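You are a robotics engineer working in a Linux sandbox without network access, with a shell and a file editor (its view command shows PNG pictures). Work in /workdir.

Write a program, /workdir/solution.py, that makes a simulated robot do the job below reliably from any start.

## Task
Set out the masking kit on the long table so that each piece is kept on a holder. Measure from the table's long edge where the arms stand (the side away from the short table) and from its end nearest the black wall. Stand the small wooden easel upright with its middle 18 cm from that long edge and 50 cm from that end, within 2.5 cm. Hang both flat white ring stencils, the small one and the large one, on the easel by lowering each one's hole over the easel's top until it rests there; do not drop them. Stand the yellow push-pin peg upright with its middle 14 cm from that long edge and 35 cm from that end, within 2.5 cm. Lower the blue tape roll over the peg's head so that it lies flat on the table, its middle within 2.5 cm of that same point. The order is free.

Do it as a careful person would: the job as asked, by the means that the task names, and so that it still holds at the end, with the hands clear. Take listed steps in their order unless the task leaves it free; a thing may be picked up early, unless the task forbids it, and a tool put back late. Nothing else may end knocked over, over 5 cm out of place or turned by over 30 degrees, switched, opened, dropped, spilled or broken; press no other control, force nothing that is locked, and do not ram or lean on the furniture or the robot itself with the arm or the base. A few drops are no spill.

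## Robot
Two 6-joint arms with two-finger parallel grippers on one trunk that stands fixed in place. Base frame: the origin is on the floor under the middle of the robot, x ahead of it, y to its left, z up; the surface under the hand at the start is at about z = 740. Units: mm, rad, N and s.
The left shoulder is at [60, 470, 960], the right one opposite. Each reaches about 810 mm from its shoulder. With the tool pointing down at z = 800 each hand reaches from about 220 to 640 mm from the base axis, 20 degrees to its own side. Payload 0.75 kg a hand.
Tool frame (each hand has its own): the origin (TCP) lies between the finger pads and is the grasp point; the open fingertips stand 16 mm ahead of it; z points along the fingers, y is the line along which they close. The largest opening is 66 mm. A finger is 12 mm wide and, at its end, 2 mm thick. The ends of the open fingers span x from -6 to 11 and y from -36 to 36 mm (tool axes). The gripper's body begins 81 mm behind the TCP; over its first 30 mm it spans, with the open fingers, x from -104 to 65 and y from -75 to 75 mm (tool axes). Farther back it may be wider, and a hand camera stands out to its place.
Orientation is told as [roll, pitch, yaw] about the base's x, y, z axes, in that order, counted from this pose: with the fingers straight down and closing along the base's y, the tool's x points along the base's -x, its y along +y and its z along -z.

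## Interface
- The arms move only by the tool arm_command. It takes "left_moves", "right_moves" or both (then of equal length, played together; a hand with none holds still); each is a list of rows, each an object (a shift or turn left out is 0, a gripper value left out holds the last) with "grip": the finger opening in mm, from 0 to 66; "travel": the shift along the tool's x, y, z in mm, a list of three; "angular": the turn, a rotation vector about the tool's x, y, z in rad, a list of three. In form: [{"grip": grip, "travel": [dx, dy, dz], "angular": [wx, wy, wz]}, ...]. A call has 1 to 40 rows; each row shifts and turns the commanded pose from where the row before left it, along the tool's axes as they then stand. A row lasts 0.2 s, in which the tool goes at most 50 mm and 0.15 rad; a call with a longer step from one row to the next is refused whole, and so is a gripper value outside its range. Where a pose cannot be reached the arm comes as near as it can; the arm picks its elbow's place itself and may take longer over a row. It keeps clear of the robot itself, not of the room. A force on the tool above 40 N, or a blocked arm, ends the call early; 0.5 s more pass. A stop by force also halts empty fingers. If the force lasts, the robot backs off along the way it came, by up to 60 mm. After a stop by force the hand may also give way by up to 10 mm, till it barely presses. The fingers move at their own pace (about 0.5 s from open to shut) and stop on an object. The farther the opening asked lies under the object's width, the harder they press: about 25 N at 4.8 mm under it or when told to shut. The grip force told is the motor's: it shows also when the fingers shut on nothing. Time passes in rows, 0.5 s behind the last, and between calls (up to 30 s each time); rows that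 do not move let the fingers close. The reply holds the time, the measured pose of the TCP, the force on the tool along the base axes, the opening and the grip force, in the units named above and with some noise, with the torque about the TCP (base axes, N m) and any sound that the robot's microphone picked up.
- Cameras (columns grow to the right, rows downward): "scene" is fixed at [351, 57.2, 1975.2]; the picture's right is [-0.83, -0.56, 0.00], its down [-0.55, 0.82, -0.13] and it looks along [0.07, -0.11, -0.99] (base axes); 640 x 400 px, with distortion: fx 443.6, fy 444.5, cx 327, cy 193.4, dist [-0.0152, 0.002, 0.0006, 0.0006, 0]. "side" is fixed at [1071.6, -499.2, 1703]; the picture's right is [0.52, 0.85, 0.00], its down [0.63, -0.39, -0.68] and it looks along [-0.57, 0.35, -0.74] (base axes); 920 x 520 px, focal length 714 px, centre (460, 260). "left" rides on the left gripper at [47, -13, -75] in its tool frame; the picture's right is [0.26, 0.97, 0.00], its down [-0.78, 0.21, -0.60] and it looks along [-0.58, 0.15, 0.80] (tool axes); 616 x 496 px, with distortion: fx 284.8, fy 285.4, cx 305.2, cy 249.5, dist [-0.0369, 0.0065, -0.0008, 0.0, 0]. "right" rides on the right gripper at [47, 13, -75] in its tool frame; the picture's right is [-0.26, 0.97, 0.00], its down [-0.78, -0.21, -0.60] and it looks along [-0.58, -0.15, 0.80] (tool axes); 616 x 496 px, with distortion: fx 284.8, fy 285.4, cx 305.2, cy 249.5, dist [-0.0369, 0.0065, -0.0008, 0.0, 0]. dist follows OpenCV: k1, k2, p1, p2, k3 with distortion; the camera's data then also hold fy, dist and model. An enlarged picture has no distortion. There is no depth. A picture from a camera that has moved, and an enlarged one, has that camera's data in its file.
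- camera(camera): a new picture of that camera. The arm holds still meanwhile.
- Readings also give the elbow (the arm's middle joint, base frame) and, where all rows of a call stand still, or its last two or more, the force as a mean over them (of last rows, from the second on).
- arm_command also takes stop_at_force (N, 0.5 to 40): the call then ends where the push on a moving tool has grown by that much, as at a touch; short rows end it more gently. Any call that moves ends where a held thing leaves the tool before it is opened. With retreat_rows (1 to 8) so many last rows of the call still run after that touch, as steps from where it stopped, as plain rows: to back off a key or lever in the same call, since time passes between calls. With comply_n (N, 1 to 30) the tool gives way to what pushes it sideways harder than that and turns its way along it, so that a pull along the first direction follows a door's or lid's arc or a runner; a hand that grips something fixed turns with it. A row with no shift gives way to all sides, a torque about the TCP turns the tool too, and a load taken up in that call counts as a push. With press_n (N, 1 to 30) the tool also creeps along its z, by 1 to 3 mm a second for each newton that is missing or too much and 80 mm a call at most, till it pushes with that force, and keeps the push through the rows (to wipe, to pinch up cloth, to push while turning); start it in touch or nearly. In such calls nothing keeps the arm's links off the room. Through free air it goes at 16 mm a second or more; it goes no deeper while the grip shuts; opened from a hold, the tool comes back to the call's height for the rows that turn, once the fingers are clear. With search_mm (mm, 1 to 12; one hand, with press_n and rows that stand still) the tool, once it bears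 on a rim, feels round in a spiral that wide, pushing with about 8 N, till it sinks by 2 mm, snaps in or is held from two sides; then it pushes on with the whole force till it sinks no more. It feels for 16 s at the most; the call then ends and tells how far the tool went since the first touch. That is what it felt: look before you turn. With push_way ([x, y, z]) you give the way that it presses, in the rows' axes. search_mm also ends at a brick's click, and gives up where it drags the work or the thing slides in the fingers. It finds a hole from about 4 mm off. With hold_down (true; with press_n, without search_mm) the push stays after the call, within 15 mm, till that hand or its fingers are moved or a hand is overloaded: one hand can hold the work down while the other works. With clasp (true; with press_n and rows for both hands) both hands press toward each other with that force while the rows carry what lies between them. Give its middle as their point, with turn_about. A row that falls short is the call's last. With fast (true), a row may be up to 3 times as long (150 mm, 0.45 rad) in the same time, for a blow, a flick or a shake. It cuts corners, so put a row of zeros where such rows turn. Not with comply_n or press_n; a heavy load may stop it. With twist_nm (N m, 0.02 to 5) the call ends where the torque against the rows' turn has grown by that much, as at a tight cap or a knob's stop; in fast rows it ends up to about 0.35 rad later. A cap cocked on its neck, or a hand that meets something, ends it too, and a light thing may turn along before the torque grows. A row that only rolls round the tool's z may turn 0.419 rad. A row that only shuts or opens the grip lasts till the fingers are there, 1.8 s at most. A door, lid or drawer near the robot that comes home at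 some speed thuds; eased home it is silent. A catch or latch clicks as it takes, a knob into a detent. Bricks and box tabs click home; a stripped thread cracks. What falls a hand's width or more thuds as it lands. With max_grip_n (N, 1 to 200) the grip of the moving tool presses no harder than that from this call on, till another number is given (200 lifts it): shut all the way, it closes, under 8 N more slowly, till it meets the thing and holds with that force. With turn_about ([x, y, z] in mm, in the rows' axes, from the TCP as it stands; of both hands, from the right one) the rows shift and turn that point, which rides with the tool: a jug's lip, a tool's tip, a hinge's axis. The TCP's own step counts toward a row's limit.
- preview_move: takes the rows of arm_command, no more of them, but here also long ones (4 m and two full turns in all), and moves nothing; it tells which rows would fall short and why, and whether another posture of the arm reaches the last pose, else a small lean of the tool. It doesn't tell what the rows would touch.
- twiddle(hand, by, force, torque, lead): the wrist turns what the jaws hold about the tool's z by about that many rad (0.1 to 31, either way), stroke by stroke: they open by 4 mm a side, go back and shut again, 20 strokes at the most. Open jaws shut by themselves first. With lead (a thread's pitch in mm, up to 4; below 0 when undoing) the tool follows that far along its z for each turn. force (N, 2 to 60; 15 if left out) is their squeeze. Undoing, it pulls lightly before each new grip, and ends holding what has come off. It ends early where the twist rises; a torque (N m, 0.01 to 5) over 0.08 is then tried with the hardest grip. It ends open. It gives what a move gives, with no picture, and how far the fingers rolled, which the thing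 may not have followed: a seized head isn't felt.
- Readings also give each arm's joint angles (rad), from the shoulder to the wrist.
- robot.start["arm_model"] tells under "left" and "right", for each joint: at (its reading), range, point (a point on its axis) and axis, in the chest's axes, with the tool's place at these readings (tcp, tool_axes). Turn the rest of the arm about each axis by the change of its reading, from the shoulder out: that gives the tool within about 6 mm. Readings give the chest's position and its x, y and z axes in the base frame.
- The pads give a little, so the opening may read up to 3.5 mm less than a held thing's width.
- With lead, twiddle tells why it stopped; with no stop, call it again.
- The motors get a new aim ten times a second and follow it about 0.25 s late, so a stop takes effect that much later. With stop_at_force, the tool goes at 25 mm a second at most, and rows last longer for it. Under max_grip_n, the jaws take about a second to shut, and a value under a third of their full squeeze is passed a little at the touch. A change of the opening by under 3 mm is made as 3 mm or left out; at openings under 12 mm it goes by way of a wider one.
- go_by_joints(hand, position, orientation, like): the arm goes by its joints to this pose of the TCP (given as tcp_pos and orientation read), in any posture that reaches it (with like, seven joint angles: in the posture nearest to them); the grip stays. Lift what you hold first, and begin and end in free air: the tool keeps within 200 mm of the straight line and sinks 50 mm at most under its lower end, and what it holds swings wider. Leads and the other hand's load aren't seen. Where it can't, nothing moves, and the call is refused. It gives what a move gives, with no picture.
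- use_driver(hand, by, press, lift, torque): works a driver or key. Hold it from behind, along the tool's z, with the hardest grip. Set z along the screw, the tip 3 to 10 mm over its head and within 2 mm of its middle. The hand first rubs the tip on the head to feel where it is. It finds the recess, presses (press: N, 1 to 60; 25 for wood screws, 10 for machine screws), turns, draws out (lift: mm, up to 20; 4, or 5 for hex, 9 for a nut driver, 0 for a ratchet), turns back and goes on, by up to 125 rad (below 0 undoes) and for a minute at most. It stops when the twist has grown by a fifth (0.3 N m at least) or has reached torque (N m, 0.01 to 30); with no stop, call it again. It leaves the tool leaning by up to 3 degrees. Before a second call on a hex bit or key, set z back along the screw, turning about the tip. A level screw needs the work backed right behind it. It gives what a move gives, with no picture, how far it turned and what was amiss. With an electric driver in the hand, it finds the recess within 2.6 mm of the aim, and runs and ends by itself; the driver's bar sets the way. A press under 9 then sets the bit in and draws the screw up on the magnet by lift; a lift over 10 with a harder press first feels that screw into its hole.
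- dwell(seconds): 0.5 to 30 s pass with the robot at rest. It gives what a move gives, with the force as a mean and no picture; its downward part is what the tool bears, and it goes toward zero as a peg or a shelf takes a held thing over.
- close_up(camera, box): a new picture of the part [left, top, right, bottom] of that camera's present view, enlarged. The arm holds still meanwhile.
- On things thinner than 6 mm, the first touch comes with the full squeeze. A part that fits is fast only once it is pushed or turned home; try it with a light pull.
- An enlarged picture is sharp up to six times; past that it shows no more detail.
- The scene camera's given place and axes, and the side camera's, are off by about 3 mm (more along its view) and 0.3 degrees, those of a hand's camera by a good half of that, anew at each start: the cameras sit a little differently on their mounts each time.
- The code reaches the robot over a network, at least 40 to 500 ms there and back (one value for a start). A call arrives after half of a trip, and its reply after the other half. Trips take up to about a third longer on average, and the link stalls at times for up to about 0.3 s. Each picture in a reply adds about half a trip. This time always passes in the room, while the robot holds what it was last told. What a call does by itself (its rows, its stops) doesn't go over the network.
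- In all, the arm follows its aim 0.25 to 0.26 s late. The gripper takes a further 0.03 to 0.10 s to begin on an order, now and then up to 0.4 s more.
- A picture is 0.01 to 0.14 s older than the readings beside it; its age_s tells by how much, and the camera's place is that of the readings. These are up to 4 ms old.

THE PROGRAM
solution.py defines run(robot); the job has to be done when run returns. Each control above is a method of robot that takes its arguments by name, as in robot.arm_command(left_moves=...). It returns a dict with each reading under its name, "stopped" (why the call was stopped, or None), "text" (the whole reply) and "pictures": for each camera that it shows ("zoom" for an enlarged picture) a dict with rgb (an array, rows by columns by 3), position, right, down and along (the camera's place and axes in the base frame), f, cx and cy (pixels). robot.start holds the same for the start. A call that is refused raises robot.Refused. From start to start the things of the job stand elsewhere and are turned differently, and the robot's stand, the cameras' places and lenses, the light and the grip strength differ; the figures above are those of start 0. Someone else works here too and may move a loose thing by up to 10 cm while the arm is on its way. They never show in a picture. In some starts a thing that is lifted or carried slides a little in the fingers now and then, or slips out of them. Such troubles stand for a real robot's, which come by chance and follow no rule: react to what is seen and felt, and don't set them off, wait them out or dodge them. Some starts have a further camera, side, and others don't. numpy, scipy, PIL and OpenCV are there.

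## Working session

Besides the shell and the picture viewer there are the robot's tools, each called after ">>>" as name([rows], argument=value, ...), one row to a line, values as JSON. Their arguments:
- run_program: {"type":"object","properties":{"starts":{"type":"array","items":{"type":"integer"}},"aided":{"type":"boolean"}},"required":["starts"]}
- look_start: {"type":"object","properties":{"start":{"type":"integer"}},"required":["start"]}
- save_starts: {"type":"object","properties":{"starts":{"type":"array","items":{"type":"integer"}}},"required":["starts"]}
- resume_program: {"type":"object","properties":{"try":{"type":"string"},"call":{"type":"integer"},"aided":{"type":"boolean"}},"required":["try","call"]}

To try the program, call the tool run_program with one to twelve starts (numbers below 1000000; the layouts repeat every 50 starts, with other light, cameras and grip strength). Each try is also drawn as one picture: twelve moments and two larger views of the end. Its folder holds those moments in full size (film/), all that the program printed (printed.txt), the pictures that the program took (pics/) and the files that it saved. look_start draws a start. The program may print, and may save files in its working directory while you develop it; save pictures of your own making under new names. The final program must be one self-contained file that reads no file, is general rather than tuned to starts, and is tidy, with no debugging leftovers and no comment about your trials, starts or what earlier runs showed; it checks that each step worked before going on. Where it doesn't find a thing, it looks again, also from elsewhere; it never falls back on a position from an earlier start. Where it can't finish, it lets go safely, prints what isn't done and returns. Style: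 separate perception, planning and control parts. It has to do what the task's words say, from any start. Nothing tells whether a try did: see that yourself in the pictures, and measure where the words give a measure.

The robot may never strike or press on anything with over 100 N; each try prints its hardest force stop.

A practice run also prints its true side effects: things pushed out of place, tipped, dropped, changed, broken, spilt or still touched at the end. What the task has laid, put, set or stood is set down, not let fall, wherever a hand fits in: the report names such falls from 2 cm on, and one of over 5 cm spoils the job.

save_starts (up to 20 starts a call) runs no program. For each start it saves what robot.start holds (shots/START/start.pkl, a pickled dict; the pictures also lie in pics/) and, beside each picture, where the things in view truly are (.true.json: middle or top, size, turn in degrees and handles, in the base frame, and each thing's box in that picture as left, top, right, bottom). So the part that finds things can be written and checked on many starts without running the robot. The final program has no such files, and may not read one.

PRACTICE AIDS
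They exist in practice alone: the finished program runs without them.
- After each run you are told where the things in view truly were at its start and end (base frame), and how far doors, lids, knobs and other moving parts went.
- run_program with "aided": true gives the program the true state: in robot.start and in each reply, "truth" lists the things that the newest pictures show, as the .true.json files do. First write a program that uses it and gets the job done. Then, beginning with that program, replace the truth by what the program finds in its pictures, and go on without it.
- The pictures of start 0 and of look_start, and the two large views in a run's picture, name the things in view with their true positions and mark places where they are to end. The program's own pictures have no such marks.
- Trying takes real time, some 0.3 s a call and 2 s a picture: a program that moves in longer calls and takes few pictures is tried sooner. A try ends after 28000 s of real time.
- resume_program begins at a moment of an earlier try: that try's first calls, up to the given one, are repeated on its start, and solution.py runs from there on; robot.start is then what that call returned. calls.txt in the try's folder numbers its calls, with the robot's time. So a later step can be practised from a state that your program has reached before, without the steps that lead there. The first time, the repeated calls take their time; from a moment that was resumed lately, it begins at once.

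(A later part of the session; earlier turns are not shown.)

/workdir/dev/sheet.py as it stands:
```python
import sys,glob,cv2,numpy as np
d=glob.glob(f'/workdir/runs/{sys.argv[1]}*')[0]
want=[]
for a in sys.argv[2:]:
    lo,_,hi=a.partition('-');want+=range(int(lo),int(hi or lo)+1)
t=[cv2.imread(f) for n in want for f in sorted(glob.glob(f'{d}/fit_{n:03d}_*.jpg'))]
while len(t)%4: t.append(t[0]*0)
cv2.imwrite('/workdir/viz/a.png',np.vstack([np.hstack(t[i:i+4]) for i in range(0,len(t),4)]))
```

View /workdir/runs/007_start2/film.png

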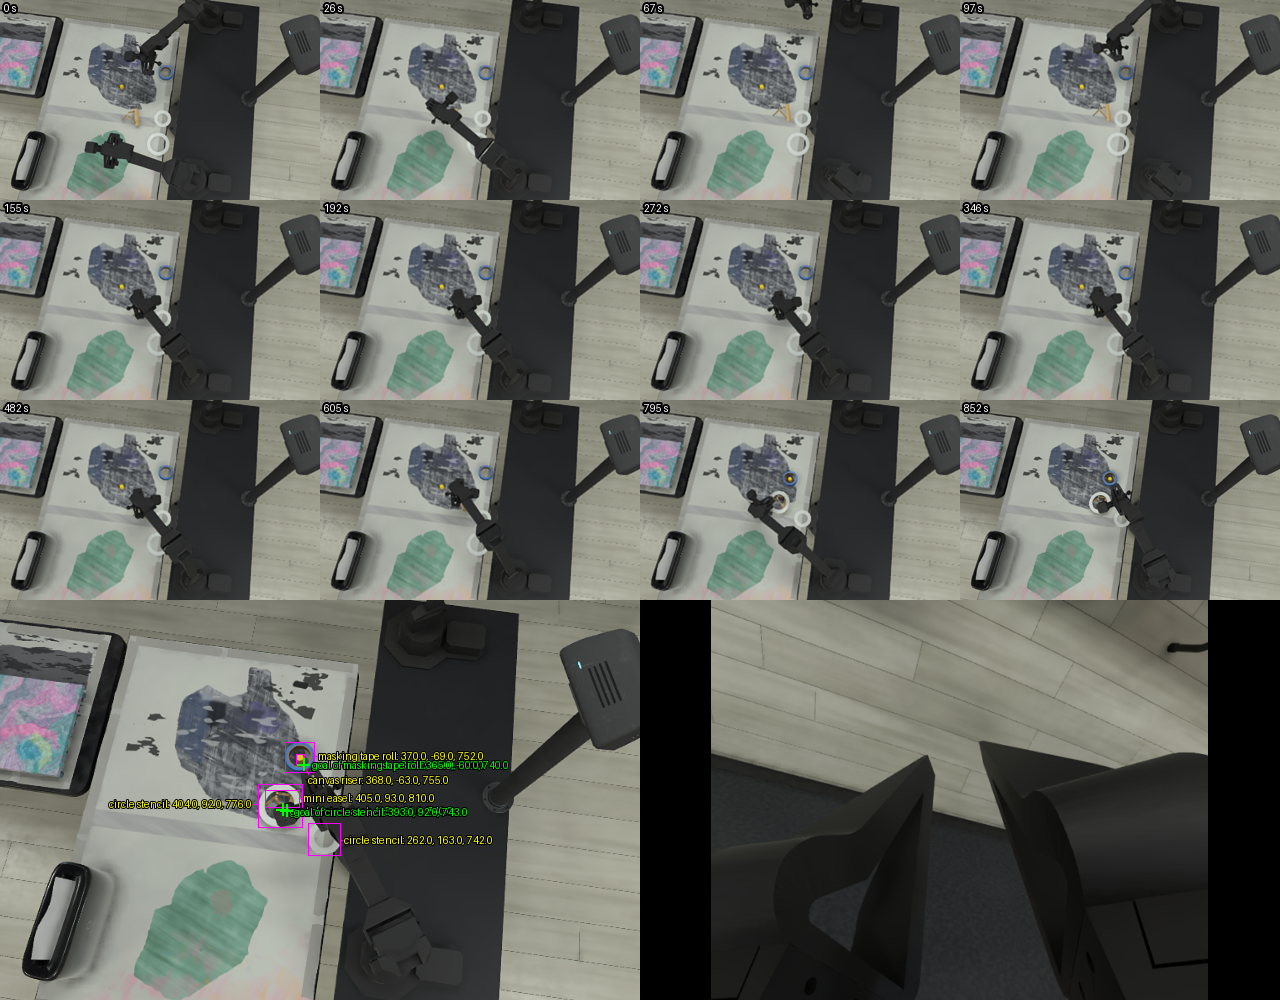

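```bash
cd /workdir; grep -v "truth\|picture" runs/007_start2/log.txt | head -50 | cut -c1-220; tail -1 runs/007_start2/log.txt; grep -n "PLAN\|SETBACK\|PUT" runs/007_start2/log.txt | cut -c1-150
```

```text
[ 108.2] CAL [0.4, 0.2, 0.3, 0.3, 0.3, 0.4, 0.4, 0.6, 0.2, 0.2, 0.2, 0.4, 0.4, 0.4] [53, 64, 89, 70, 73, 71, 60, 31, 59, 77, 105, 68, 79, 53]
[ 108.2] CAL [0.4, 0.2, 0.3, 0.3, 0.3, 0.4, 0.4, 0.6, 0.2, 0.2, 0.2, 0.4, 0.4, 0.4] [53, 64, 89, 70, 73, 71, 60, 31, 59, 77, 105, 68, 79, 53]
[ 108.2] CORNER [ 238.7 -419.2    0. ] yaw 0 tilt 0.0 base [ 12.3 -10.2  -0.8] [(array([-0.5,  0.1,  0.1,  0.5,  0.6, -0.5]), array([ 0.9,  0.8, -0.5])), (array([-1. , -0.1, -0. ,  2.9,  0.6, -3.8]), array([-1.4, -0.9,  
[ 108.2]   fit#1 small ring sup 1.00 vis 1.00 [267.5 153.9  -0.3] yaw 0 tilt 0.1 d [ 1.5  1.9 -0.3] rot [ 0.1 -0.   0. ]
[ 108.2]   fit#2 large ring sup 0.97 vis 1.00 [271.9 302.5  -0.6] yaw -0 tilt 0.1 d [ 1.9 -1.5 -0.6] rot [ 0.1  0.  -0. ]
[ 108.2]   fit#3 tape roll sup 0.99 vis 1.00 [ 289.3 -127.8   -0. ] yaw 0 tilt 0.1 d [-0.7  0.2 -0. ] rot [-0.1 -0.   0. ]
[ 108.2]   fit#4 peg sup 1.00 vis 1.00 [537.    1.4  -0.1] yaw -0 tilt 0.2 d [-1.   1.4 -0.1] rot [-0.1 -0.1 -0. ]
[ 108.2]   fit#5 easel sup 0.84 vis 1.00 [392.7 146.7   0. ] yaw -75 tilt 0.2 d [-1.3  1.7  0. ] rot [ 0.1 -0.1  0.9]
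[ 108.2] SURVEY 
      small ring: [267.5 153.9  -0.3] yaw 0 tilt 0.1 
      large ring: [271.9 302.5  -0.6] yaw -0 tilt 0.1 
      tape roll: [ 289.3 -127.8   -0. ] yaw 0 tilt 0.1 
      peg: [537.    1.4  -0.1] yaw -0 tilt 0.2 
      easel: [392.7 146.7   0. ] yaw -75 tilt 0.2
[ 108.2] PLAN easel ('left', 30, 0.0, 'lean 0', '[392.7 146.7   0. ] yaw -75 tilt 0.2')
[ 147.8]   left reach at [385.4 144.5 201.2] err [-1.5 -0.6 -5.8] 0.3deg gap 66.0 gf 0.1 F [-5.2, 5.1, 2.0] 
[ 151.3]   left settle at [387.6 146.1 207.4] err [0.7 1.  0.4] 0.0deg gap 66.0 gf 0.0 F [-1.1, 0.9, -5.4] 
[ 151.3]   fit#6 easel sup 0.74 vis 1.00 [393.9 146.   -0.7] yaw -74 tilt 0.4 d [ 1.2 -0.7 -0.7] rot [ 0.4 -0.   0.8]
[ 154.6]   left follow at [389.8 145.6 166.4] err [ 1.7  1.2 -0.6] 0.3deg gap 58.0 gf 0.1 F [2.3, -2.5, 5.4] 
[ 155.8]   left settle at [388.9 144.2 166.5] err [ 0.8 -0.1 -0.5] 0.1deg gap 58.0 gf 0.1 F [13.8, -13.5, -1.0] 
[ 155.8]   fit#7 easel sup 0.54 vis 0.96 [394.  146.5  -0.6] yaw -74 tilt 0.1 d [-2.9  0.5 -0.6] rot [ 0.   0.1 -0.2]
[ 158.7]   left follow at [388.2 144.7 137.6] err [-0.  -0.2  0.6] 0.2deg gap 58.0 gf 0.0 F [2.3, -2.2, 5.9] 
[ 158.7]   left settle at [388.2 144.7 137.6] err [-0.  -0.2  0.6] 0.2deg gap 58.0 gf 0.0 F [2.3, -2.2, 5.9] 
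[ 158.7]   fit#8 easel sup 0.50 vis 0.92 [394.  146.2  -0.5] yaw -75 tilt 0.1 d [-3.  -0.3 -0.5] rot [ 0.1  0.1 -0.1]
[ 158.7] SETBACK the easel is no longer where it was
[ 161.3]   left set_grip at [388.1 145.2 137.1] err [-0.2  0.3  0.1] 0.3deg gap 66.0 gf 0.0 F [0.4, -1.0, 0.8] 
[ 163.8]   left follow at [388.4 144.4 178.2] err [ 0.5 -0.6  1.1] 0.2deg gap 66.0 gf 0.0 F [-0.5, 0.9, -8.1] 
[ 168.8]   fit#9 small ring sup 1.00 vis 1.00 [267.5 153.9  -0.3] yaw 0 tilt 0.1 d [-0.   0.  -0.3] rot [ 0.1  0.  -0. ]
[ 168.8]   fit#10 large ring sup 0.98 vis 1.00 [271.9 302.5  -0.6] yaw -0 tilt 0.1 d [ 0.   0.  -0.6] rot [ 0.1  0.  -0. ]
[ 168.8]   fit#11 tape roll sup 0.99 vis 1.00 [ 289.5 -128.    -0.1] yaw 0 tilt 0.1 d [ 0.2 -0.2 -0.1] rot [-0.1 -0.   0. ]
[ 168.8]   fit#12 peg sup 1.00 vis 1.00 [537.    1.3  -0.1] yaw -0 tilt 0.2 d [-0.  -0.1 -0.1] rot [-0.1 -0.1 -0. ]
[ 168.8]   fit#13 easel sup 0.85 vis 1.00 [392.7 146.7   0. ] yaw -75 tilt 0.2 d [0. 0. 0.] rot [ 0.1 -0.1 -0.1]
[ 168.8] SURVEY 
      small ring: [267.5 153.9  -0.3] yaw 0 tilt 0.1 
      large ring: [271.9 302.5  -0.6] yaw -0 tilt 0.1 
      tape roll: [ 289.5 -128.    -0.1] yaw 0 tilt 0.1 
      peg: [537.    1.3  -0.1] yaw -0 tilt 0.2 
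      easel: [392.7 146.7   0. ] yaw -75 tilt 0.2
[ 168.8] PLAN easel ('left', 30, 0.0, 'lean 0', '[392.7 146.7   0. ] yaw -75 tilt 0.2')
[ 185.5]   left reach at [387.5 144.8 201.2] err [ 0.6 -0.4 -5.8] 0.5deg gap 66.0 gf 0.1 F [-9.2, 10.3, -1.7] 
[ 186.7]   left settle at [386.3 145.6 206.8] err [-0.7  0.4 -0.2] 0.4deg gap 66.0 gf 0.1 F [7.2, -6.3, -2.3] 
[ 186.7]   fit#14 easel sup 0.72 vis 1.00 [393.8 146.4  -0.7] yaw -74 tilt 0.4 d [ 1.1 -0.4 -0.7] rot [ 0.4 -0.   0.9]
[ 189.9]   left follow at [385.3 146.2 165.6] err [-2.7  1.5 -1.4] 0.8deg gap 58.0 gf 0.0 F [2.5, -2.4, 6.2] 
[ 192.3]   left settle at [388.4 144.8 166.6] err [ 0.4  0.  -0.4] 0.1deg gap 58.0 gf 0.0 F [-12.0, 12.5, -2.1] 
[ 192.3]   fit#15 easel sup 0.54 vis 0.97 [394.2 146.5  -0.6] yaw -74 tilt 0.1 d [-2.6  0.1 -0.6] rot [ 0.   0.1 -0.1]
[ 195.2]   left follow at [388.6 145.9 137.2] err [0.2 1.  0.2] 0.4deg gap 58.0 gf 0.0 F [1.4, -2.4, 5.3] 
[ 195.2]   left settle at [388.6 145.9 137.2] err [0.2 1.  0.2] 0.4deg gap 58.0 gf 0.0 F [1.4, -2.4, 5.3] 
[ 195.2]   fit#16 easel sup 0.46 vis 0.91 [393.8 146.3  -0.4] yaw -75 tilt 0.1 d [-0.4 -0.2 -0.4] rot [ 0.   0.1 -0.1]
[ 195.2] SETBACK the easel is no longer where it was
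[ 197.8]   left set_grip at [388.6 146.4 136.6] err [ 0.2  1.5 -0.4] 0.3deg gap 66.0 gf 0.1 F [1.7, -1.1, 1.2] 
[ 851.5] END real 3028 cpu 62
89:[ 108.2] PLAN easel ('left', 30, 0.0, 'lean 0', '[392.7 146.7   0. ] yaw -75 tilt 0.2')
114:[ 158.7] SETBACK the easel is no longer where it was
142:[ 168.8] PLAN easel ('left', 30, 0.0, 'lean 0', '[392.7 146.7   0. ] yaw -75 tilt 0.2')
166:[ 195.2] SETBACK the easel is no longer where it was
194:[ 205.2] PLAN easel ('left', 30, 0.0, 'lean 0', '[392.7 146.7   0. ] yaw -75 tilt 0.2')
220:[ 234.3] SETBACK the easel is no longer where it was
248:[ 244.2] PLAN easel ('left', 30, 0.0, 'lean 0', '[392.7 146.7   0. ] yaw -75 tilt 0.2')
273:[ 271.9] SETBACK the easel is no longer where it was
301:[ 281.9] PLAN easel ('left', 30, 0.0, 'lean 0', '[392.7 146.7   0. ] yaw -75 tilt 0.2')
330:[ 314.2] SETBACK the easel is no longer where it was
358:[ 324.2] PLAN easel ('left', 30, 0.0, 'lean 0', '[392.7 146.7   0. ] yaw -75 tilt 0.2')
386:[ 355.5] SETBACK the easel is no longer where it was
414:[ 365.5] PLAN easel ('left', 30, 0.0, 'lean 0', '[392.7 146.7   0. ] yaw -75 tilt 0.2')
442:[ 396.5] SETBACK the easel is no longer where it was
470:[ 406.1] PLAN easel ('left', 30, 0.0, 'lean 0', '[392.7 146.7   0. ] yaw -75 tilt 0.2')
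496:[ 434.7] SETBACK the easel is no longer where it was
524:[ 444.6] PLAN easel ('left', 30, 0.0, 'lean 0', '[392.7 146.7   0. ] yaw -75 tilt 0.2')
553:[ 476.8] SETBACK the easel is no longer where it was
581:[ 487.1] PLAN easel ('left', 30, 0.0, 'lean 0', '[392.7 146.7   0. ] yaw -75 tilt 0.2')
604:[ 512.3] SETBACK the easel is no longer where it was
632:[ 522.4] PLAN easel ('left', 30, 0.0, 'lean 0', '[392.7 146.7   0. ] yaw -75 tilt 0.2')
657:[ 550.0] SETBACK the easel is no longer where it was
685:[ 560.1] PLAN easel ('left', 30, 0.0, 'lean 0', '[392.7 146.7   0. ] yaw -75 tilt 0.2')
745:[ 618.0] PUT easel [415.7  81.9   0. ] yaw -90 tilt 0.0
768:[ 621.3] PLAN peg ('right', 22, 1.8, 'lean 35', '[537.    1.3  -0.1] yaw -120 tilt 0.2')
824:[ 680.9] PUT peg [376.6 -68.4   0. ] yaw -90 tilt 0.0
847:[ 684.0] PLAN tape roll ('right', 13.0, 0.0, 'lean 0', '[ 289.5 -128.    -0. ] yaw -30 tilt 0.1')
902:[ 737.1] PUT tape roll [380.  -74.7   0. ] yaw -60 tilt 0.0
925:[ 740.3] PLAN large ring ('left', 20.0, 0.0, 'lean 0', '[271.9 302.5  -0.6] yaw -30 tilt 0.1')
987:[ 807.1] PUT large ring [417.2  85.9  43.8] yaw 45 tilt 24.0
1010:[ 810.0] PLAN small ring ('left', 20.0, 0.0, 'lean 0', '[267.5 154.   -0.2] yaw -60 tilt 0.1')
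1043:[ 844.5] SETBACK the left arm stopped: stopped in row 1 (left hand): the force on the tool passed its limit at 40 N (the readings are from after 
```

```bash
cd /workdir; ls -l --time-style=full-iso runs/007_start2 | awk '{print $7,$9}' | sed -n '1,12p;100,125p'; ls -l --time-style=full-iso runs/007_start2/pics | awk '{print $7,$9}' | grep png | sed -n '1,40p'; head -30 runs/007_start2/calls.txt | cut -c1-200; grep -c picture runs/007_start2/log.txt; for d in runs/00*; do ls -l --time-style=full-iso $d/solution.py $d/film.png | awk '{print $7,$9}'; done
```

```text
 
00:00:00.000000000 calls.txt
10:44:15.326137373 dbg.pkl
10:45:39.994133571 film
00:00:00.000000000 film.png
10:01:20.727274832 fit_001_0.jpg
10:01:32.679034746 fit_002_0.jpg
10:01:42.940858888 fit_003_0.jpg
10:01:49.663315635 fit_004_0.jpg
10:02:36.166082538 fit_005_0.jpg
10:03:43.704214028 fit_006_0.jpg
10:04:01.785556527 fit_007_0.jpg
10:31:55.351277797 fit_095_0.jpg
10:32:14.602057317 fit_096_0.jpg
10:32:30.053752170 fit_097_0.jpg
10:32:52.912949144 fit_098_0.jpg
10:33:10.067294602 fit_099_0.jpg
10:33:49.801957365 fit_100_0.jpg
10:33:52.774165331 fit_101_0.jpg
10:33:55.753198937 fit_102_0.jpg
10:33:59.005987065 fit_103_0.jpg
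10:34:02.165908661 fit_104_0.jpg
10:34:40.167443069 fit_105_0.jpg
10:35:00.695046164 fit_106_0.jpg
10:35:12.599483516 fit_107_0.jpg
10:35:25.957984551 fit_108_0.jpg
10:35:56.864133127 fit_109_0.jpg
10:36:06.030669689 fit_110_0.jpg
10:36:45.407615914 fit_111_0.jpg
10:36:48.123073245 fit_112_0.jpg
10:36:50.785612277 fit_113_0.jpg
10:36:53.765839949 fit_114_0.jpg
10:36:56.755769550 fit_115_0.jpg
10:37:28.356164988 fit_116_0.jpg
10:37:38.893935395 fit_117_0.jpg
10:37:53.280221139 fit_118_0.jpg
10:38:06.947325234 fit_119_0.jpg
10:38:33.665055755 fit_120_0.jpg
00:00:00.000000000 000_left.png
00:00:00.000000000 000_right.png
00:00:00.000000000 000_scene.png
00:00:00.000000000 000_side.png
00:00:00.000000000 004_zoom.png
00:00:00.000000000 005_zoom.png
00:00:00.000000000 006_zoom.png
00:00:00.000000000 007_zoom.png
00:00:00.000000000 010_left.png
00:00:00.000000000 013_left.png
00:00:00.000000000 015_left.png
00:00:00.000000000 018_left.png
00:00:00.000000000 021_left.png
00:00:00.000000000 025_left.png
00:00:00.000000000 028_left.png
00:00:00.000000000 031_left.png
00:00:00.000000000 035_right.png
00:00:00.000000000 037_right.png
00:00:00.000000000 040_right.png
00:00:00.000000000 043_right.png
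00:00:00.000000000 046_right.png
00:00:00.000000000 050_right.png
00:00:00.000000000 053_right.png
00:00:00.000000000 056_right.png
00:00:00.000000000 058_scene.png
00:00:00.000000000 059_zoom.png
00:00:00.000000000 060_zoom.png
00:00:00.000000000 061_zoom.png
00:00:00.000000000 063_zoom.png
00:00:00.000000000 064_zoom.png
00:00:00.000000000 073_left.png
00:00:00.000000000 077_left.png
00:00:00.000000000 079_left.png
00:00:00.000000000 085_zoom.png
00:00:00.000000000 086_zoom.png
00:00:00.000000000 087_zoom.png
00:00:00.000000000 088_zoom.png
00:00:00.000000000 089_zoom.png
00:00:00.000000000 096_left.png
00:00:00.000000000 101_left.png
1 2.3 s go_by_joints
2 5.7 s go_by_joints
3 6.2 s close_up
4 6.9 s close_up
5 7.7 s close_up
6 8.4 s close_up
7 11.9 s arm_command
8 12.4 s camera
9 17.0 s arm_command
10 17.5 s camera
11 20.3 s arm_command
12 20.8 s camera
13 26.1 s arm_command
14 26.5 s camera
15 31.2 s arm_command
16 31.7 s camera
17 41.6 s arm_command
18 43.0 s arm_command
19 43.5 s camera
20 47.2 s arm_command
21 47.7 s camera
22 54.3 s arm_command
23 54.8 s camera
24 58.7 s go_by_joints
25 61.5 s arm_command
26 62.0 s camera
27 66.4 s arm_command
28 66.9 s camera
29 69.8 s arm_command
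30 70.2 s camera
161
00:00:00.000000000 runs/003_start0/film.png
08:54:12.542774705 runs/003_start0/solution.py
00:00:00.000000000 runs/004_start0/film.png
08:58:41.713587323 runs/004_start0/solution.py
00:00:00.000000000 runs/004_start1/film.png
08:58:41.531653947 runs/004_start1/solution.py
00:00:00.000000000 runs/004_start2/film.png
08:58:42.895653173 runs/004_start2/solution.py
00:00:00.000000000 runs/005_start2/film.png
09:08:00.392056596 runs/005_start2/solution.py
00:00:00.000000000 runs/006_start1/film.png
09:19:14.213086950 runs/006_start1/solution.py
00:00:00.000000000 runs/006_start7/film.png
09:19:16.667349227 runs/006_start7/solution.py
00:00:00.000000000 runs/007_start2/film.png
09:53:45.903321697 runs/007_start2/solution.py
```

```bash
cd /workdir; sed -n '685,1060p' runs/007_start2/log.txt | grep -v "picture\|^      \|SURVEY" | sed 's/gf [0-9.]* //' | awk '/truth/{next}1' | cut -c1-150
```

```text
[ 560.1] PLAN easel ('left', 30, 0.0, 'lean 0', '[392.7 146.7   0. ] yaw -75 tilt 0.2')
[ 577.0]   left reach at [386.3 144.4 200.7] err [-0.6 -0.7 -6.3] 0.6deg gap 66.0 F [-9.3, 8.8, -0.6] 
[ 580.6]   left settle at [386.2 145.6 206.8] err [-0.8  0.4 -0.2] 0.3deg gap 66.0 F [-12.3, 11.6, -2.9] 
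[ 580.6]   fit#94 easel sup 0.72 vis 1.00 [394.  146.   -0.7] yaw -74 tilt 0.4 d [ 1.3 -0.7 -0.7] rot [ 0.4 -0.   0.8]
[ 583.9]   left follow at [388.2 145.2 166.2] err [-0.   0.8 -0.8] 0.4deg gap 58.0 F [2.6, -2.8, 5.9] 
[ 583.9]   left settle at [388.2 145.2 166.2] err [-0.   0.8 -0.8] 0.4deg gap 58.0 F [2.6, -2.8, 5.9] 
[ 583.9]   fit#95 easel sup 0.55 vis 0.96 [393.8 146.3  -0.5] yaw -75 tilt 0.1 d [-0.2  0.4 -0.5] rot [ 0.1  0.1 -0.2]
[ 586.7]   left follow at [388.2 145.5 135.4] err [ 0.1  0.8 -1.6] 0.3deg gap 58.0 F [-2.4, 2.8, 2.9] 
[ 589.3]   left settle at [388.  144.7 138.4] err [-0.1 -0.   1.4] 0.3deg gap 58.0 F [8.7, -8.0, -4.3] 
[ 589.3]   fit#96 easel sup 0.50 vis 0.92 [394.1 146.2  -0.4] yaw -75 tilt 0.1 d [-2.7 -0.1 -0.4] rot [ 0.1  0.  -0. ]
[ 591.7]   left set_grip at [387.8 144.2 138.8] err [-0.3 -0.5  1.8] 0.3deg gap 29.4 F [6.1, -6.9, 0.7] 
[ 593.9]   left follow at [389.  142.5 165. ] err [ 1.2 -1.7  1.2] 0.2deg gap 29.4 F [0.8, 0.5, -9.4] 
[ 593.9]   fit#97 easel sup 0.55 vis 0.76 [392.7 142.2  21.8] yaw -74 tilt 2.8 d [-1.3 -1.4 -6.7] rot [-2.9 -0.2  0.3]
[ 597.7]   left follow at [410.3  80.9 165.8] err [ 0.6 -0.9  1. ] 0.4deg gap 29.4 F [-13.2, 14.8, -2.1] 
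[ 601.3]   left settle at [409.2  81.8 165.2] err [-0.5 -0.   0.4] 0.4deg gap 29.4 F [-14.7, 15.3, -2.3] 
[ 601.3]   fit#98 easel sup 0.54 vis 0.76 [412.1  80.8  22.8] yaw -89 tilt 3.6 d [-1.2 -1.3 -6. ] rot [-3.1 -0.6  0.7]
[ 603.7]   left follow at [408.8  82.7 150.5] err [-0.9  0.9  1.5] 0.5deg gap 29.4 F [3.3, -4.0, 5.6] 
[ 606.1]   left settle at [410.3  81.6 149.2] err [ 0.6 -0.3  0.2] 0.5deg gap 29.4 F [13.8, -16.7, -1.2] 
[ 606.1]   fit#99 easel sup 0.57 vis 0.77 [414.5  79.4   7.1] yaw -89 tilt 4.1 d [-0.9 -1.8 -5.3] rot [-4.  -0.9  1. ]
[ 608.8]   left follow at [410.2  81.9 138.9] err [0.5 0.1 1.9] 0.2deg gap 29.4 F [-4.0, 5.1, 5.0] 
[ 611.2]   left settle at [410.9  82.1 138.7] err [1.2 0.3 1.7] 0.5deg gap 29.4 F [4.3, -3.1, 13.0] 
[ 613.4]   left set_grip at [410.8  82.2 139.1] err [1.1 0.4 2.1] 0.4deg gap 39.3 F [3.5, -3.6, 0.8] 
[ 616.6]   left follow at [410.6  81.2 207.7] err [ 0.1 -1.1 -1.3] 0.4deg gap 39.3 F [-0.7, 0.9, -8.8] 
[ 618.0] PUT easel [415.7  81.9   0. ] yaw -90 tilt 0.0
[ 621.3]   fit#100 small ring sup 1.00 vis 1.00 [267.5 154.   -0.3] yaw 0 tilt 0.1 d [-0.   0.  -0.3] rot [0.1 0.  0. ]
[ 621.3]   fit#101 large ring sup 0.98 vis 1.00 [271.9 302.5  -0.6] yaw -0 tilt 0.1 d [-0.  -0.  -0.6] rot [ 0.1  0.  -0. ]
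[ 621.3]   fit#102 tape roll sup 0.99 vis 1.00 [ 289.3 -127.8   -0. ] yaw 0 tilt 0.1 d [-0.2  0.2 -0. ] rot [-0.1 -0.   0. ]
[ 621.3]   fit#103 peg sup 1.00 vis 1.00 [537.    1.3  -0.1] yaw -0 tilt 0.2 d [ 0.   0.  -0.1] rot [-0.1 -0.1  0. ]
[ 621.3]   fit#104 easel sup 0.81 vis 1.00 [415.7  82.8   0. ] yaw -91 tilt 0.3 d [-0.   0.9  0. ] rot [ 0.2 -0.2 -0.9]
[ 621.3] PLAN peg ('right', 22, 1.8, 'lean 35', '[537.    1.3  -0.1] yaw -120 tilt 0.2')
[ 638.5]   right reach at [512.5 -37.6  73.5] err [-3.  -1.7 -9.9] 0.9deg gap 66.0 F [-15.7, -13.7, 3.7] 
[ 639.8]   right settle at [515.3 -36.   82. ] err [-0.2 -0.1 -1.4] 0.2deg gap 66.0 F [3.6, 2.5, -6.6] 
[ 639.8]   fit#105 peg sup 1.00 vis 1.00 [537.4   2.4  -0.8] yaw -120 tilt 0.2 d [ 0.5  1.1 -0.8] rot [-0.   0.2 -0. ]
[ 644.0]   right follow at [526.9 -17.4  46.4] err [-0.6 -2.4 -4.1] 0.4deg gap 49.9 F [-18.7, -16.9, 4.7] 
[ 648.8]   right settle at [527.4 -15.2  50. ] err [-0.  -0.2 -0.5] 0.3deg gap 49.9 F [-18.2, -15.0, 2.6] 
[ 648.8]   fit#106 peg sup 1.00 vis 1.00 [537.1   2.1  -0.5] yaw -120 tilt 0.1 d [-0.3 -0.2 -0.5] rot [-0.1  0.1 -0. ]
[ 652.6]   right follow at [537.7  -1.6  27.6] err [ 2.  -1.2  1.6] 0.1deg gap 49.9 F [-19.9, -19.7, 5.6] 
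[ 653.8]   right settle at [535.8   0.7  27. ] err [0.1 1.1 1. ] 0.1deg gap 49.9 F [5.9, 3.2, 5.6] 
[ 653.8]   fit#107 peg sup 1.00 vis 1.00 [537.3   1.6  -0.1] yaw -120 tilt 0.1 d [ 0.1 -0.5 -0.1] rot [-0.1  0.   0. ]
[ 656.0]   right set_grip at [535.2   0.6  26. ] err [-0.5  1.   0. ] 0.3deg gap 21.3 F [6.1, 5.8, 4.9] 
[ 658.0]   right follow at [535.7   1.9  52.6] err [0.5 1.3 1.6] 0.5deg gap 21.3 F [20.5, 18.4, -9.6] 
[ 658.0]   fit#108 peg sup 1.00 vis 0.35 [537.3   3.8  25.3] yaw -120 tilt 0.9 d [-0.3 -0.3 -1.7] rot [-0.   0.6  0. ]
[ 664.5]   right follow at [378.  -69.8  52.9] err [1.4 1.4 1.9] 0.6deg gap 21.3 F [11.9, 11.0, -8.2] 
[ 666.9]   right settle at [375.9 -71.2  50.7] err [-0.8  0.1 -0.3] 0.5deg gap 21.3 F [-8.0, -7.7, 4.7] 
[ 666.9]   fit#109 peg sup 1.00 vis 0.35 [376.8 -68.4  23.5] yaw -90 tilt 1.1 d [-0.1 -0.2 -1.9] rot [ 0.1  1.  -0. ]
[ 669.5]   right follow at [377.  -71.2  37.9] err [ 0.4  0.  -0.1] 0.3deg gap 21.3 F [-9.6, -10.4, 5.6] 
[ 669.5]   right settle at [377.  -71.2  37.9] err [ 0.4  0.  -0.1] 0.3deg gap 21.3 F [-9.6, -10.4, 5.6] 
[ 669.5]   fit#110 peg sup 1.00 vis 0.35 [377.3 -68.7  10.7] yaw -90 tilt 0.6 d [-0.2 -0.4 -1.4] rot [0.1 0.6 0. ]
[ 672.5]   right follow at [377.5 -70.9  25.9] err [ 0.9  0.4 -0.1] 0.2deg gap 21.3 F [-9.2, -10.0, 6.8] 
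[ 672.5]   right settle at [377.5 -70.9  25.9] err [ 0.9  0.4 -0.1] 0.2deg gap 21.3 F [-9.2, -10.0, 6.8] 
[ 674.5]   right set_grip at [377.6 -70.4  26.2] err [1.  0.9 0.2] 0.2deg gap 31.2 F [2.1, 2.6, -0.1] 
[ 678.5]   right follow at [ 379.7 -110.7   84.8] err [1.8 0.  1.4] 0.4deg gap 31.2 F [11.0, 10.8, -8.1] 
[ 680.9] PUT peg [376.6 -68.4   0. ] yaw -90 tilt 0.0
[ 684.0]   fit#111 small ring sup 1.00 vis 1.00 [267.5 154.   -0.3] yaw 0 tilt 0.1 d [-0.   0.  -0.3] rot [ 0.1  0.  -0. ]
[ 684.0]   fit#112 large ring sup 0.97 vis 1.00 [271.9 302.5  -0.6] yaw -0 tilt 0.1 d [ 0.   0.  -0.6] rot [ 0.1  0.  -0. ]
[ 684.0]   fit#113 tape roll sup 1.00 vis 1.00 [ 289.5 -128.    -0. ] yaw 0 tilt 0.1 d [ 0.2 -0.2 -0. ] rot [-0.1 -0.  -0. ]
[ 684.0]   fit#114 peg sup 1.00 vis 1.00 [377.5 -70.4  -0.1] yaw -90 tilt 0.2 d [ 0.9 -2.  -0.1] rot [ 0.1 -0.2  0. ]
[ 684.0]   fit#115 easel sup 0.81 vis 1.00 [415.7  82.9   0. ] yaw -90 tilt 0.3 d [-0.   0.1  0. ] rot [ 0.2 -0.2  0.1]
[ 684.0] PLAN tape roll ('right', 13.0, 0.0, 'lean 0', '[ 289.5 -128.    -0. ] yaw -30 tilt 0.1')
[ 699.4]   right reach at [ 324.1 -145.3   85.4] err [-0.7 -1.5 -7.6] 0.8deg gap 66.0 F [-8.5, -13.7, 1.7] 
[ 700.6]   right settle at [ 324.4 -143.6   92.4] err [-0.5  0.2 -0.6] 0.1deg gap 66.0 F [1.4, 1.7, -8.7] 
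[ 700.6]   fit#116 tape roll sup 0.83 vis 0.79 [ 289.1 -128.     0.3] yaw -30 tilt 0.1 d [-0.4  0.   0.3] rot [ 0.1  0.1 -0. ]
[ 703.8]   right follow at [ 322.6 -145.3   52.6] err [-1.8 -1.5 -0.4] 0.4deg gap 35.1 F [2.7, 4.2, 6.3] 
[ 705.0]   right settle at [ 323.7 -143.7   52.2] err [-0.8  0.  -0.8] 0.2deg gap 35.1 F [-10.0, -11.4, 3.6] 
[ 705.0]   fit#117 tape roll sup 0.75 vis 0.62 [ 289.7 -128.2   -0.6] yaw -30 tilt 0.1 d [ 0.6 -0.2 -0.6] rot [ 0.1 -0.  -0. ]
[ 708.1]   right follow at [ 324.3 -144.7   21.8] err [-0.7 -0.7 -1.2] 0.2deg gap 35.1 F [2.4, 3.4, 5.0] 
[ 710.6]   right settle at [ 324.5 -144.    23.1] err [-0.5 -0.   0.1] 0.1deg gap 35.1 F [5.8, 8.6, -8.5] 
[ 710.6]   fit#118 tape roll sup 0.79 vis 0.49 [ 288.9 -128.2   -0.1] yaw -30 tilt 0.1 d [-0.7  0.  -0.1] rot [ 0.   0.1 -0. ]
[ 712.9]   right set_grip at [ 324.3 -143.6   23.7] err [-0.7  0.4  0.7] 0.3deg gap 9.9 F [2.9, 5.8, -1.7] 
[ 715.1]   right follow at [ 323.3 -145.1   47.8] err [-1.  -1.6 -0.9] 0.2deg gap 9.9 F [0.4, 3.4, -9.8] 
[ 715.1]   fit#119 tape roll sup 1.00 vis 0.32 [ 286.3 -130.8   24.1] yaw -30 tilt 2.7 d [-1.5 -0.6 -1.3] rot [ 0.8  2.2 -0. ]
[ 719.4]   right follow at [ 403.9 -107.2   71.6] err [ 1.2 -1.1  0.6] 0.2deg gap 9.9 F [-12.2, -13.3, 1.4] 
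[ 723.2]   right settle at [ 402.4 -106.3   70.9] err [-0.3 -0.2 -0.1] 0.4deg gap 9.9 F [-7.8, -10.7, -1.3] 
[ 723.2]   fit#120 tape roll sup 1.00 vis 0.32 [377.5 -75.4  46.8] yaw -60 tilt 2.1 d [-1.9 -0.1 -1.2] rot [ 0.1  2.1 -0. ]
[ 726.2]   right follow at [ 402.4 -104.7   37.9] err [-0.3  1.4  2.9] 0.3deg gap 9.9 F [4.1, 2.8, 4.7] 
[ 727.4]   right settle at [ 402.6 -105.4   35.2] err [-0.1  0.7  0.2] 0.4deg gap 9.9 F [4.1, 4.0, 4.3] 
[ 727.4]   fit#121 tape roll sup 1.00 vis 0.32 [377.7 -74.9  11.5] yaw -60 tilt 2.3 d [-1.9 -0.4 -0.9] rot [ 0.1  1.9 -0. ]
[ 730.2]   right follow at [ 402.9 -106.    24. ] err [0.2 0.1 1. ] 0.4deg gap 9.9 F [3.3, 4.9, 5.2] 
[ 730.2]   right settle at [ 402.9 -106.    24. ] err [0.2 0.1 1. ] 0.4deg gap 9.9 F [3.3, 4.9, 5.2] 
[ 731.6]   right set_grip at [ 403.  -106.3   22.7] err [ 0.3 -0.2 -0.3] 0.4deg gap 21.8 F [4.3, 6.7, 3.6] 
[ 734.7]   right follow at [ 403.9 -106.7   94.3] err [0.9 0.1 1.6] 0.5deg gap 21.8 F [-3.8, -2.7, -9.6] 
[ 737.1] PUT tape roll [380.  -74.7   0. ] yaw -60 tilt 0.0
[ 740.3]   fit#122 small ring sup 1.00 vis 1.00 [267.5 154.   -0.3] yaw -0 tilt 0.1 d [ 0.  -0.  -0.3] rot [ 0.1  0.  -0. ]
[ 740.3]   fit#123 large ring sup 0.98 vis 1.00 [271.9 302.5  -0.6] yaw -0 tilt 0.1 d [-0.   0.  -0.6] rot [ 0.1  0.  -0. ]
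[ 740.3]   fit#124 tape roll sup 0.94 vis 1.00 [379.2 -75.8   0.1] yaw -60 tilt 0.2 d [-0.8 -1.1  0.1] rot [-0.1 -0.2  0. ]
[ 740.3]   fit#125 peg sup 1.00 vis 1.00 [377.4 -71.2  -0.1] yaw -90 tilt 0.2 d [-0.1 -0.8 -0.1] rot [ 0.  -0.2 -0. ]
[ 740.3]   fit#126 easel sup 0.82 vis 1.00 [415.7  82.9   0. ] yaw -90 tilt 0.3 d [0. 0. 0.] rot [ 0.2 -0.2 -0. ]
[ 740.3] PLAN large ring ('left', 20.0, 0.0, 'lean 0', '[271.9 302.5  -0.6] yaw -30 tilt 0.1')
[ 758.2]   left reach at [313.3 274.5  80.8] err [-4.5  2.4 -5.2] 0.9deg gap 66.0 F [0.4, 1.2, 6.7] 
[ 759.4]   left settle at [318.3 271.4  85.7] err [ 0.5 -0.7 -0.3] 0.3deg gap 66.0 F [-1.4, 1.3, -10.4] 
[ 759.4]   fit#127 large ring sup 1.00 vis 0.68 [271.4 301.6  -1.1] yaw -30 tilt 0.1 d [-0.4 -0.9 -1.1] rot [ 0.1 -0.1  0. ]
[ 763.0]   left follow at [318.6 271.2  44.5] err [ 1.2  0.1 -1.5] 0.2deg gap 42.1 F [3.0, -1.9, 7.4] 
[ 764.2]   left settle at [317.1 271.   44.6] err [-0.3 -0.2 -1.4] 0.2deg gap 42.1 F [9.3, -6.4, -8.1] 
[ 764.2]   fit#128 large ring sup 1.00 vis 0.46 [271.8 301.6  -1.1] yaw -30 tilt 0.1 d [ 0.3  0.  -1.1] rot [0.1 0.  0. ]
[ 767.4]   left follow at [317.1 270.3  18.9] err [-0.6 -0.9 -0.1] 0.2deg gap 42.1 F [2.4, -1.4, 6.4] 
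[ 767.4]   left settle at [317.1 270.3  18.9] err [-0.6 -0.9 -0.1] 0.2deg gap 42.1 F [2.4, -1.4, 6.4] 
[ 767.4]   fit#129 large ring sup 1.00 vis 0.33 [271.7 301.9  -0.7] yaw -30 tilt 0.1 d [-0.1  0.3 -0.7] rot [0.1 0.1 0. ]
[ 769.6]   left follow at [316.5 270.8  16.3] err [-1.2 -0.4 -0.7] 0.2deg gap 42.1 F [2.1, -0.8, 6.3] 
[ 771.0]   left follow at [316.6 270.7  15.4] err [-1.1 -0.5  0.4] 0.2deg gap 41.9 F [3.0, -1.1, 9.7] 
[ 772.4]   left follow at [316.8 270.6  15.3] err [-0.9 -0.6  2.3] 0.2deg gap 41.6 F [-0.7, 0.4, 14.9] 
[ 773.8]   left follow at [317.1 270.5  15.2] err [-0.6 -0.7  4.2] 0.2deg gap 40.8 F [-1.7, 0.3, 21.2] 
[ 775.2]   left set_grip at [317.  270.7  15.2] err [-0.7 -0.5  4.2] 0.2deg gap 18.7 F [-1.6, 0.1, 21.7] 
[ 778.0]   left follow at [314.8 271.7  39.6] err [-2.2  1.  -0.6] 0.5deg gap 18.7 F [4.0, -1.7, -10.4] 
[ 778.0]   fit#130 large ring sup 1.00 vis 0.18 [270.8 306.5  24.5] yaw -30 tilt 0.6 d [3.1 4.6 0.3] rot [0.1 0.1 0. ]
[ 786.5]   left follow at [460.1 125.9 180.2] err [ 0.4  2.3 -0.6] 0.5deg gap 18.7 F [-18.7, 11.7, -2.5] 
[ 788.9]   left settle at [459.3 123.6 179.5] err [-0.5  0.  -1.4] 0.2deg gap 18.7 F [23.9, -12.8, -0.2] 
[ 788.9]   fit#131 large ring sup 1.00 vis 0.18 [412.2  89.5 187.7] yaw 45 tilt 24.4 d [-3.7  4.1 -0.2] rot [-0.1  0.3  0. ]
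[ 794.1]   left follow at [458.  123.8  48. ] err [-1.7  0.2 -0.1] 0.3deg gap 18.7 F [2.6, -2.7, 5.1] 
[ 795.3]   left settle at [460.2 122.4  48.4] err [ 0.5 -1.2  0.4] 0.4deg gap 18.7 F [-17.9, 12.0, 4.0] 
[ 795.3]   fit#132 large ring sup 1.00 vis 0.19 [412.7  88.8  55.3] yaw 44 tilt 22.8 d [-4.1  4.  -1.1] rot [ 1.1 -1.3  0. ]
[ 797.9]   left follow at [462.8 121.4  38.7] err [ 3.  -2.2  2.6] 0.5deg gap 18.7 F [-3.7, 2.6, 4.3] 
[ 800.5]   left settle at [459.  123.3  34.5] err [-0.8 -0.3 -1.5] 0.2deg gap 18.7 F [-1.3, 1.2, -7.6] 
[ 801.9]   left set_grip at [459.5 122.6  35.6] err [-0.3 -1.  -0.4] 0.1deg gap 28.6 F [-1.2, -0.4, -8.4] 
[ 804.9]   left follow at [478.1 142.2  98.9] err [-1.5 -0.5 -0.6] 0.5deg gap 28.6 F [-1.6, -0.3, -9.1] 
[ 807.1] PUT large ring [417.2  85.9  43.8] yaw 45 tilt 24.0
[ 810.0]   fit#133 small ring sup 1.00 vis 1.00 [267.5 154.   -0.2] yaw -0 tilt 0.1 d [-0.   0.  -0.2] rot [ 0.1  0.  -0. ]
[ 810.0]   fit#134 large ring sup 0.97 vis 1.00 [410.6  86.6  36. ] yaw -0 tilt 11.1 d [-0.6 -2.2 -7.8] rot [ 0.2 11.1 -0. ]
[ 810.0]   fit#135 tape roll sup 0.93 vis 1.00 [379.2 -75.9   0.1] yaw -60 tilt 0.2 d [-0.  -0.1  0.1] rot [-0.  -0.2 -0. ]
[ 810.0]   fit#136 peg sup 1.00 vis 1.00 [377.6 -71.4  -0.1] yaw -90 tilt 0.2 d [ 0.2 -0.2 -0.1] rot [ 0.  -0.2  0. ]
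[ 810.0]   fit#137 easel sup 0.90 vis 0.64 [411.1  85.4  -0. ] yaw -90 tilt 0.4 d [ 1.4 -0.5 -0. ] rot [ 0.3 -0.3  0.7]
[ 810.0] PLAN small ring ('left', 20.0, 0.0, 'lean 0', '[267.5 154.   -0.2] yaw -60 tilt 0.1')
[ 828.0]   left reach at [289.4 122.   80.6] err [-1.   1.  -5.4] 0.5deg gap 65.5 F [-5.0, 8.7, 2.9] 
[ 830.3]   left settle at [290.5 121.2  86.6] err [0.1 0.2 0.6] 0.5deg gap 65.5 F [-0.9, 2.1, -9.2] 
[ 830.3]   fit#138 small ring sup 1.00 vis 0.95 [267.4 153.1  -1.3] yaw -60 tilt 0.1 d [-0.1 -0.8 -1.3] rot [-0.  -0.1 -0. ]
[ 833.8]   left follow at [290.1 120.8  46.5] err [-0.3  0.5  0.5] 0.4deg gap 41.6 F [1.8, -1.2, 4.8] 
[ 833.8]   left settle at [290.1 120.8  46.5] err [-0.3  0.5  0.5] 0.4deg gap 41.6 F [1.8, -1.2, 4.8] 
[ 833.8]   fit#139 small ring sup 1.00 vis 0.75 [267.1 153.   -1.3] yaw -60 tilt 0.0 d [-0.4 -0.1 -1.3] rot [ 0. -0. -0.]
[ 836.9]   left follow at [290.  121.1  18.2] err [-0.   1.  -0.8] 0.5deg gap 41.6 F [2.3, -2.3, 5.7] 
[ 836.9]   left settle at [290.  121.1  18.2] err [-0.   1.  -0.8] 0.5deg gap 41.6 F [2.3, -2.3, 5.7] 
[ 836.9]   fit#140 small ring sup 0.99 vis 0.70 [266.8 153.3  -1.3] yaw -60 tilt 0.0 d [-0.2  0.3 -1.3] rot [ 0.  0. -0.]
[ 839.1]   left follow at [289.8 121.4  16.6] err [-0.2  1.3 -0.4] 0.4deg gap 41.6 F [1.2, -1.9, 5.9] 
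[ 840.5]   left follow at [289.8 121.3  15.4] err [-0.2  1.2  0.4] 0.4deg gap 41.3 F [1.7, 0.3, 9.9] 
[ 841.9]   left follow at [289.9 121.2  15.4] err [-0.1  1.1  2.4] 0.3deg gap 41.1 F [-0.9, 2.6, 14.1] 
[ 843.3]   left follow at [290.  120.9  15.3] err [0.  0.8 4.3] 0.2deg gap 40.3 F [-0.1, 1.7, 17.7] 
[ 844.5] STOPPED stopped in row 1 (left hand): the force on the tool passed its limit at 40 N (the readings are from after the stop); the commanded po
[ 844.5] TEXT ['stops so far: 1, the hardest at 40 N', 'stopped in row 1 (left hand): the force on the tool passed its limit at 40 N (the readings are
[ 844.5] SETBACK the left arm stopped: stopped in row 1 (left hand): the force on the tool passed its limit at 40 N (the readings are from after the s
[ 846.1] TEXT ['stops so far: 1, the hardest at 40 N']
[ 846.1]   left set_grip at [290.5 120.2  15.4] err [ 0.  -0.1 -0. ] 0.0deg gap 26.8 F [-1.7, 1.1, 0.9] 
[ 848.7] TEXT ['stops so far: 1, the hardest at 40 N']
[ 848.7]   left follow at [292.5 116.8  61.8] err [ 2.  -3.4  6.4] 0.8deg gap 26.8 F [-0.4, 1.4, -10.2] 
[ 851.5] TEXT ['stops so far: 1, the hardest at 40 N']
[ 851.5] END real 3028 cpu 62
```

```bash
cd /workdir; sed -n '700,1010p' runs/007_start2/log.txt | grep -B3 "fit#\(9[6-9]\|108\|119\|13[0-2]\)" | grep "truth\|fit#" | cut -c1-230; python dev/sheet.py 007 5 6 7 8 97 108 119 129 130 132 134 137
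```

```text
[ 589.3]     truth mini e[387.0, 154.0, 810.0] y-74.0 t0 circle[260.0, 161.0, 742.0] y180.0 t0 circle[265.0, 310.0, 742.0] y180.0 t0 canvas[528.0, 8.0, 755.0] y-179.0 t0 maskin[280.0, -120.0, 752.0] y-52.0 t0
[ 589.3]   fit#96 easel sup 0.50 vis 0.92 [394.1 146.2  -0.4] yaw -75 tilt 0.1 d [-2.7 -0.1 -0.4] rot [ 0.1  0.  -0. ]
[ 593.9]     truth mini e[388.0, 152.0, 837.0] y-74.0 t0 circle[260.0, 161.0, 742.0] y180.0 t0 circle[265.0, 310.0, 742.0] y180.0 t0 canvas[528.0, 8.0, 755.0] y-179.0 t0 maskin[280.0, -120.0, 752.0] y-52.0 t0
[ 593.9]   fit#97 easel sup 0.55 vis 0.76 [392.7 142.2  21.8] yaw -74 tilt 2.8 d [-1.3 -1.4 -6.7] rot [-2.9 -0.2  0.3]
[ 601.3]     truth mini e[408.0, 89.0, 837.0] y-90.0 t0 circle[260.0, 161.0, 742.0] y180.0 t0 circle[265.0, 310.0, 742.0] y180.0 t0 canvas[528.0, 8.0, 755.0] y-179.0 t0 maskin[280.0, -120.0, 752.0] y-52.0 t0
[ 601.3]   fit#98 easel sup 0.54 vis 0.76 [412.1  80.8  22.8] yaw -89 tilt 3.6 d [-1.2 -1.3 -6. ] rot [-3.1 -0.6  0.7]
[ 606.1]     truth mini e[410.0, 89.0, 821.0] y-89.0 t1 circle[260.0, 161.0, 742.0] y180.0 t0 circle[265.0, 310.0, 742.0] y180.0 t0 canvas[528.0, 8.0, 755.0] y-179.0 t0 maskin[280.0, -120.0, 752.0] y-52.0 t0
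[ 606.1]   fit#99 easel sup 0.57 vis 0.77 [414.5  79.4   7.1] yaw -89 tilt 4.1 d [-0.9 -1.8 -5.3] rot [-4.  -0.9  1. ]
[ 658.0]     truth mini e[410.0, 90.0, 810.0] y-89.0 t0 circle[260.0, 161.0, 742.0] y180.0 t0 circle[265.0, 310.0, 742.0] y180.0 t0 canvas[528.0, 9.0, 782.0] y-179.0 t0 maskin[280.0, -120.0, 752.0] y-52.0 t0
[ 658.0]   fit#108 peg sup 1.00 vis 0.35 [537.3   3.8  25.3] yaw -120 tilt 0.9 d [-0.3 -0.3 -1.7] rot [-0.   0.6  0. ]
[ 715.1]     truth mini e[410.0, 90.0, 810.0] y-89.0 t0 circle[260.0, 161.0, 742.0] y180.0 t0 circle[265.0, 310.0, 742.0] y180.0 t0 canvas[368.0, -63.0, 755.0] y-149.0 t0 maskin[278.0, -124.0, 777.0] y-49.0 t0
[ 715.1]   fit#119 tape roll sup 1.00 vis 0.32 [ 286.3 -130.8   24.1] yaw -30 tilt 2.7 d [-1.5 -0.6 -1.3] rot [ 0.8  2.2 -0. ]
[ 778.0]     truth mini e[410.0, 90.0, 810.0] y-89.0 t0 circle[260.0, 161.0, 742.0] y180.0 t0 circle[264.0, 315.0, 767.0] y176.0 t0 canvas[368.0, -63.0, 755.0] y-149.0 t0 maskin[370.0, -69.0, 752.0] y-79.0 t0
[ 778.0]   fit#130 large ring sup 1.00 vis 0.18 [270.8 306.5  24.5] yaw -30 tilt 0.6 d [3.1 4.6 0.3] rot [0.1 0.1 0. ]
[ 788.9]     truth mini e[410.0, 90.0, 810.0] y-89.0 t0 circle[260.0, 161.0, 742.0] y180.0 t0 circle[405.0, 97.0, 931.0] y-107.0 t24 canvas[368.0, -63.0, 755.0] y-149.0 t0 maskin[370.0, -69.0, 752.0] y-79.0 t0
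[ 788.9]   fit#131 large ring sup 1.00 vis 0.18 [412.2  89.5 187.7] yaw 45 tilt 24.4 d [-3.7  4.1 -0.2] rot [-0.1  0.3  0. ]
[ 795.3]     truth mini e[410.0, 90.0, 810.0] y-89.0 t0 circle[260.0, 161.0, 742.0] y180.0 t0 circle[406.0, 96.0, 799.0] y-107.0 t24 canvas[368.0, -63.0, 755.0] y-149.0 t0 maskin[370.0, -69.0, 752.0] y-79.0 t0
[ 795.3]   fit#132 large ring sup 1.00 vis 0.19 [412.7  88.8  55.3] yaw 44 tilt 22.8 d [-4.1  4.  -1.1] rot [ 1.1 -1.3  0. ]
```

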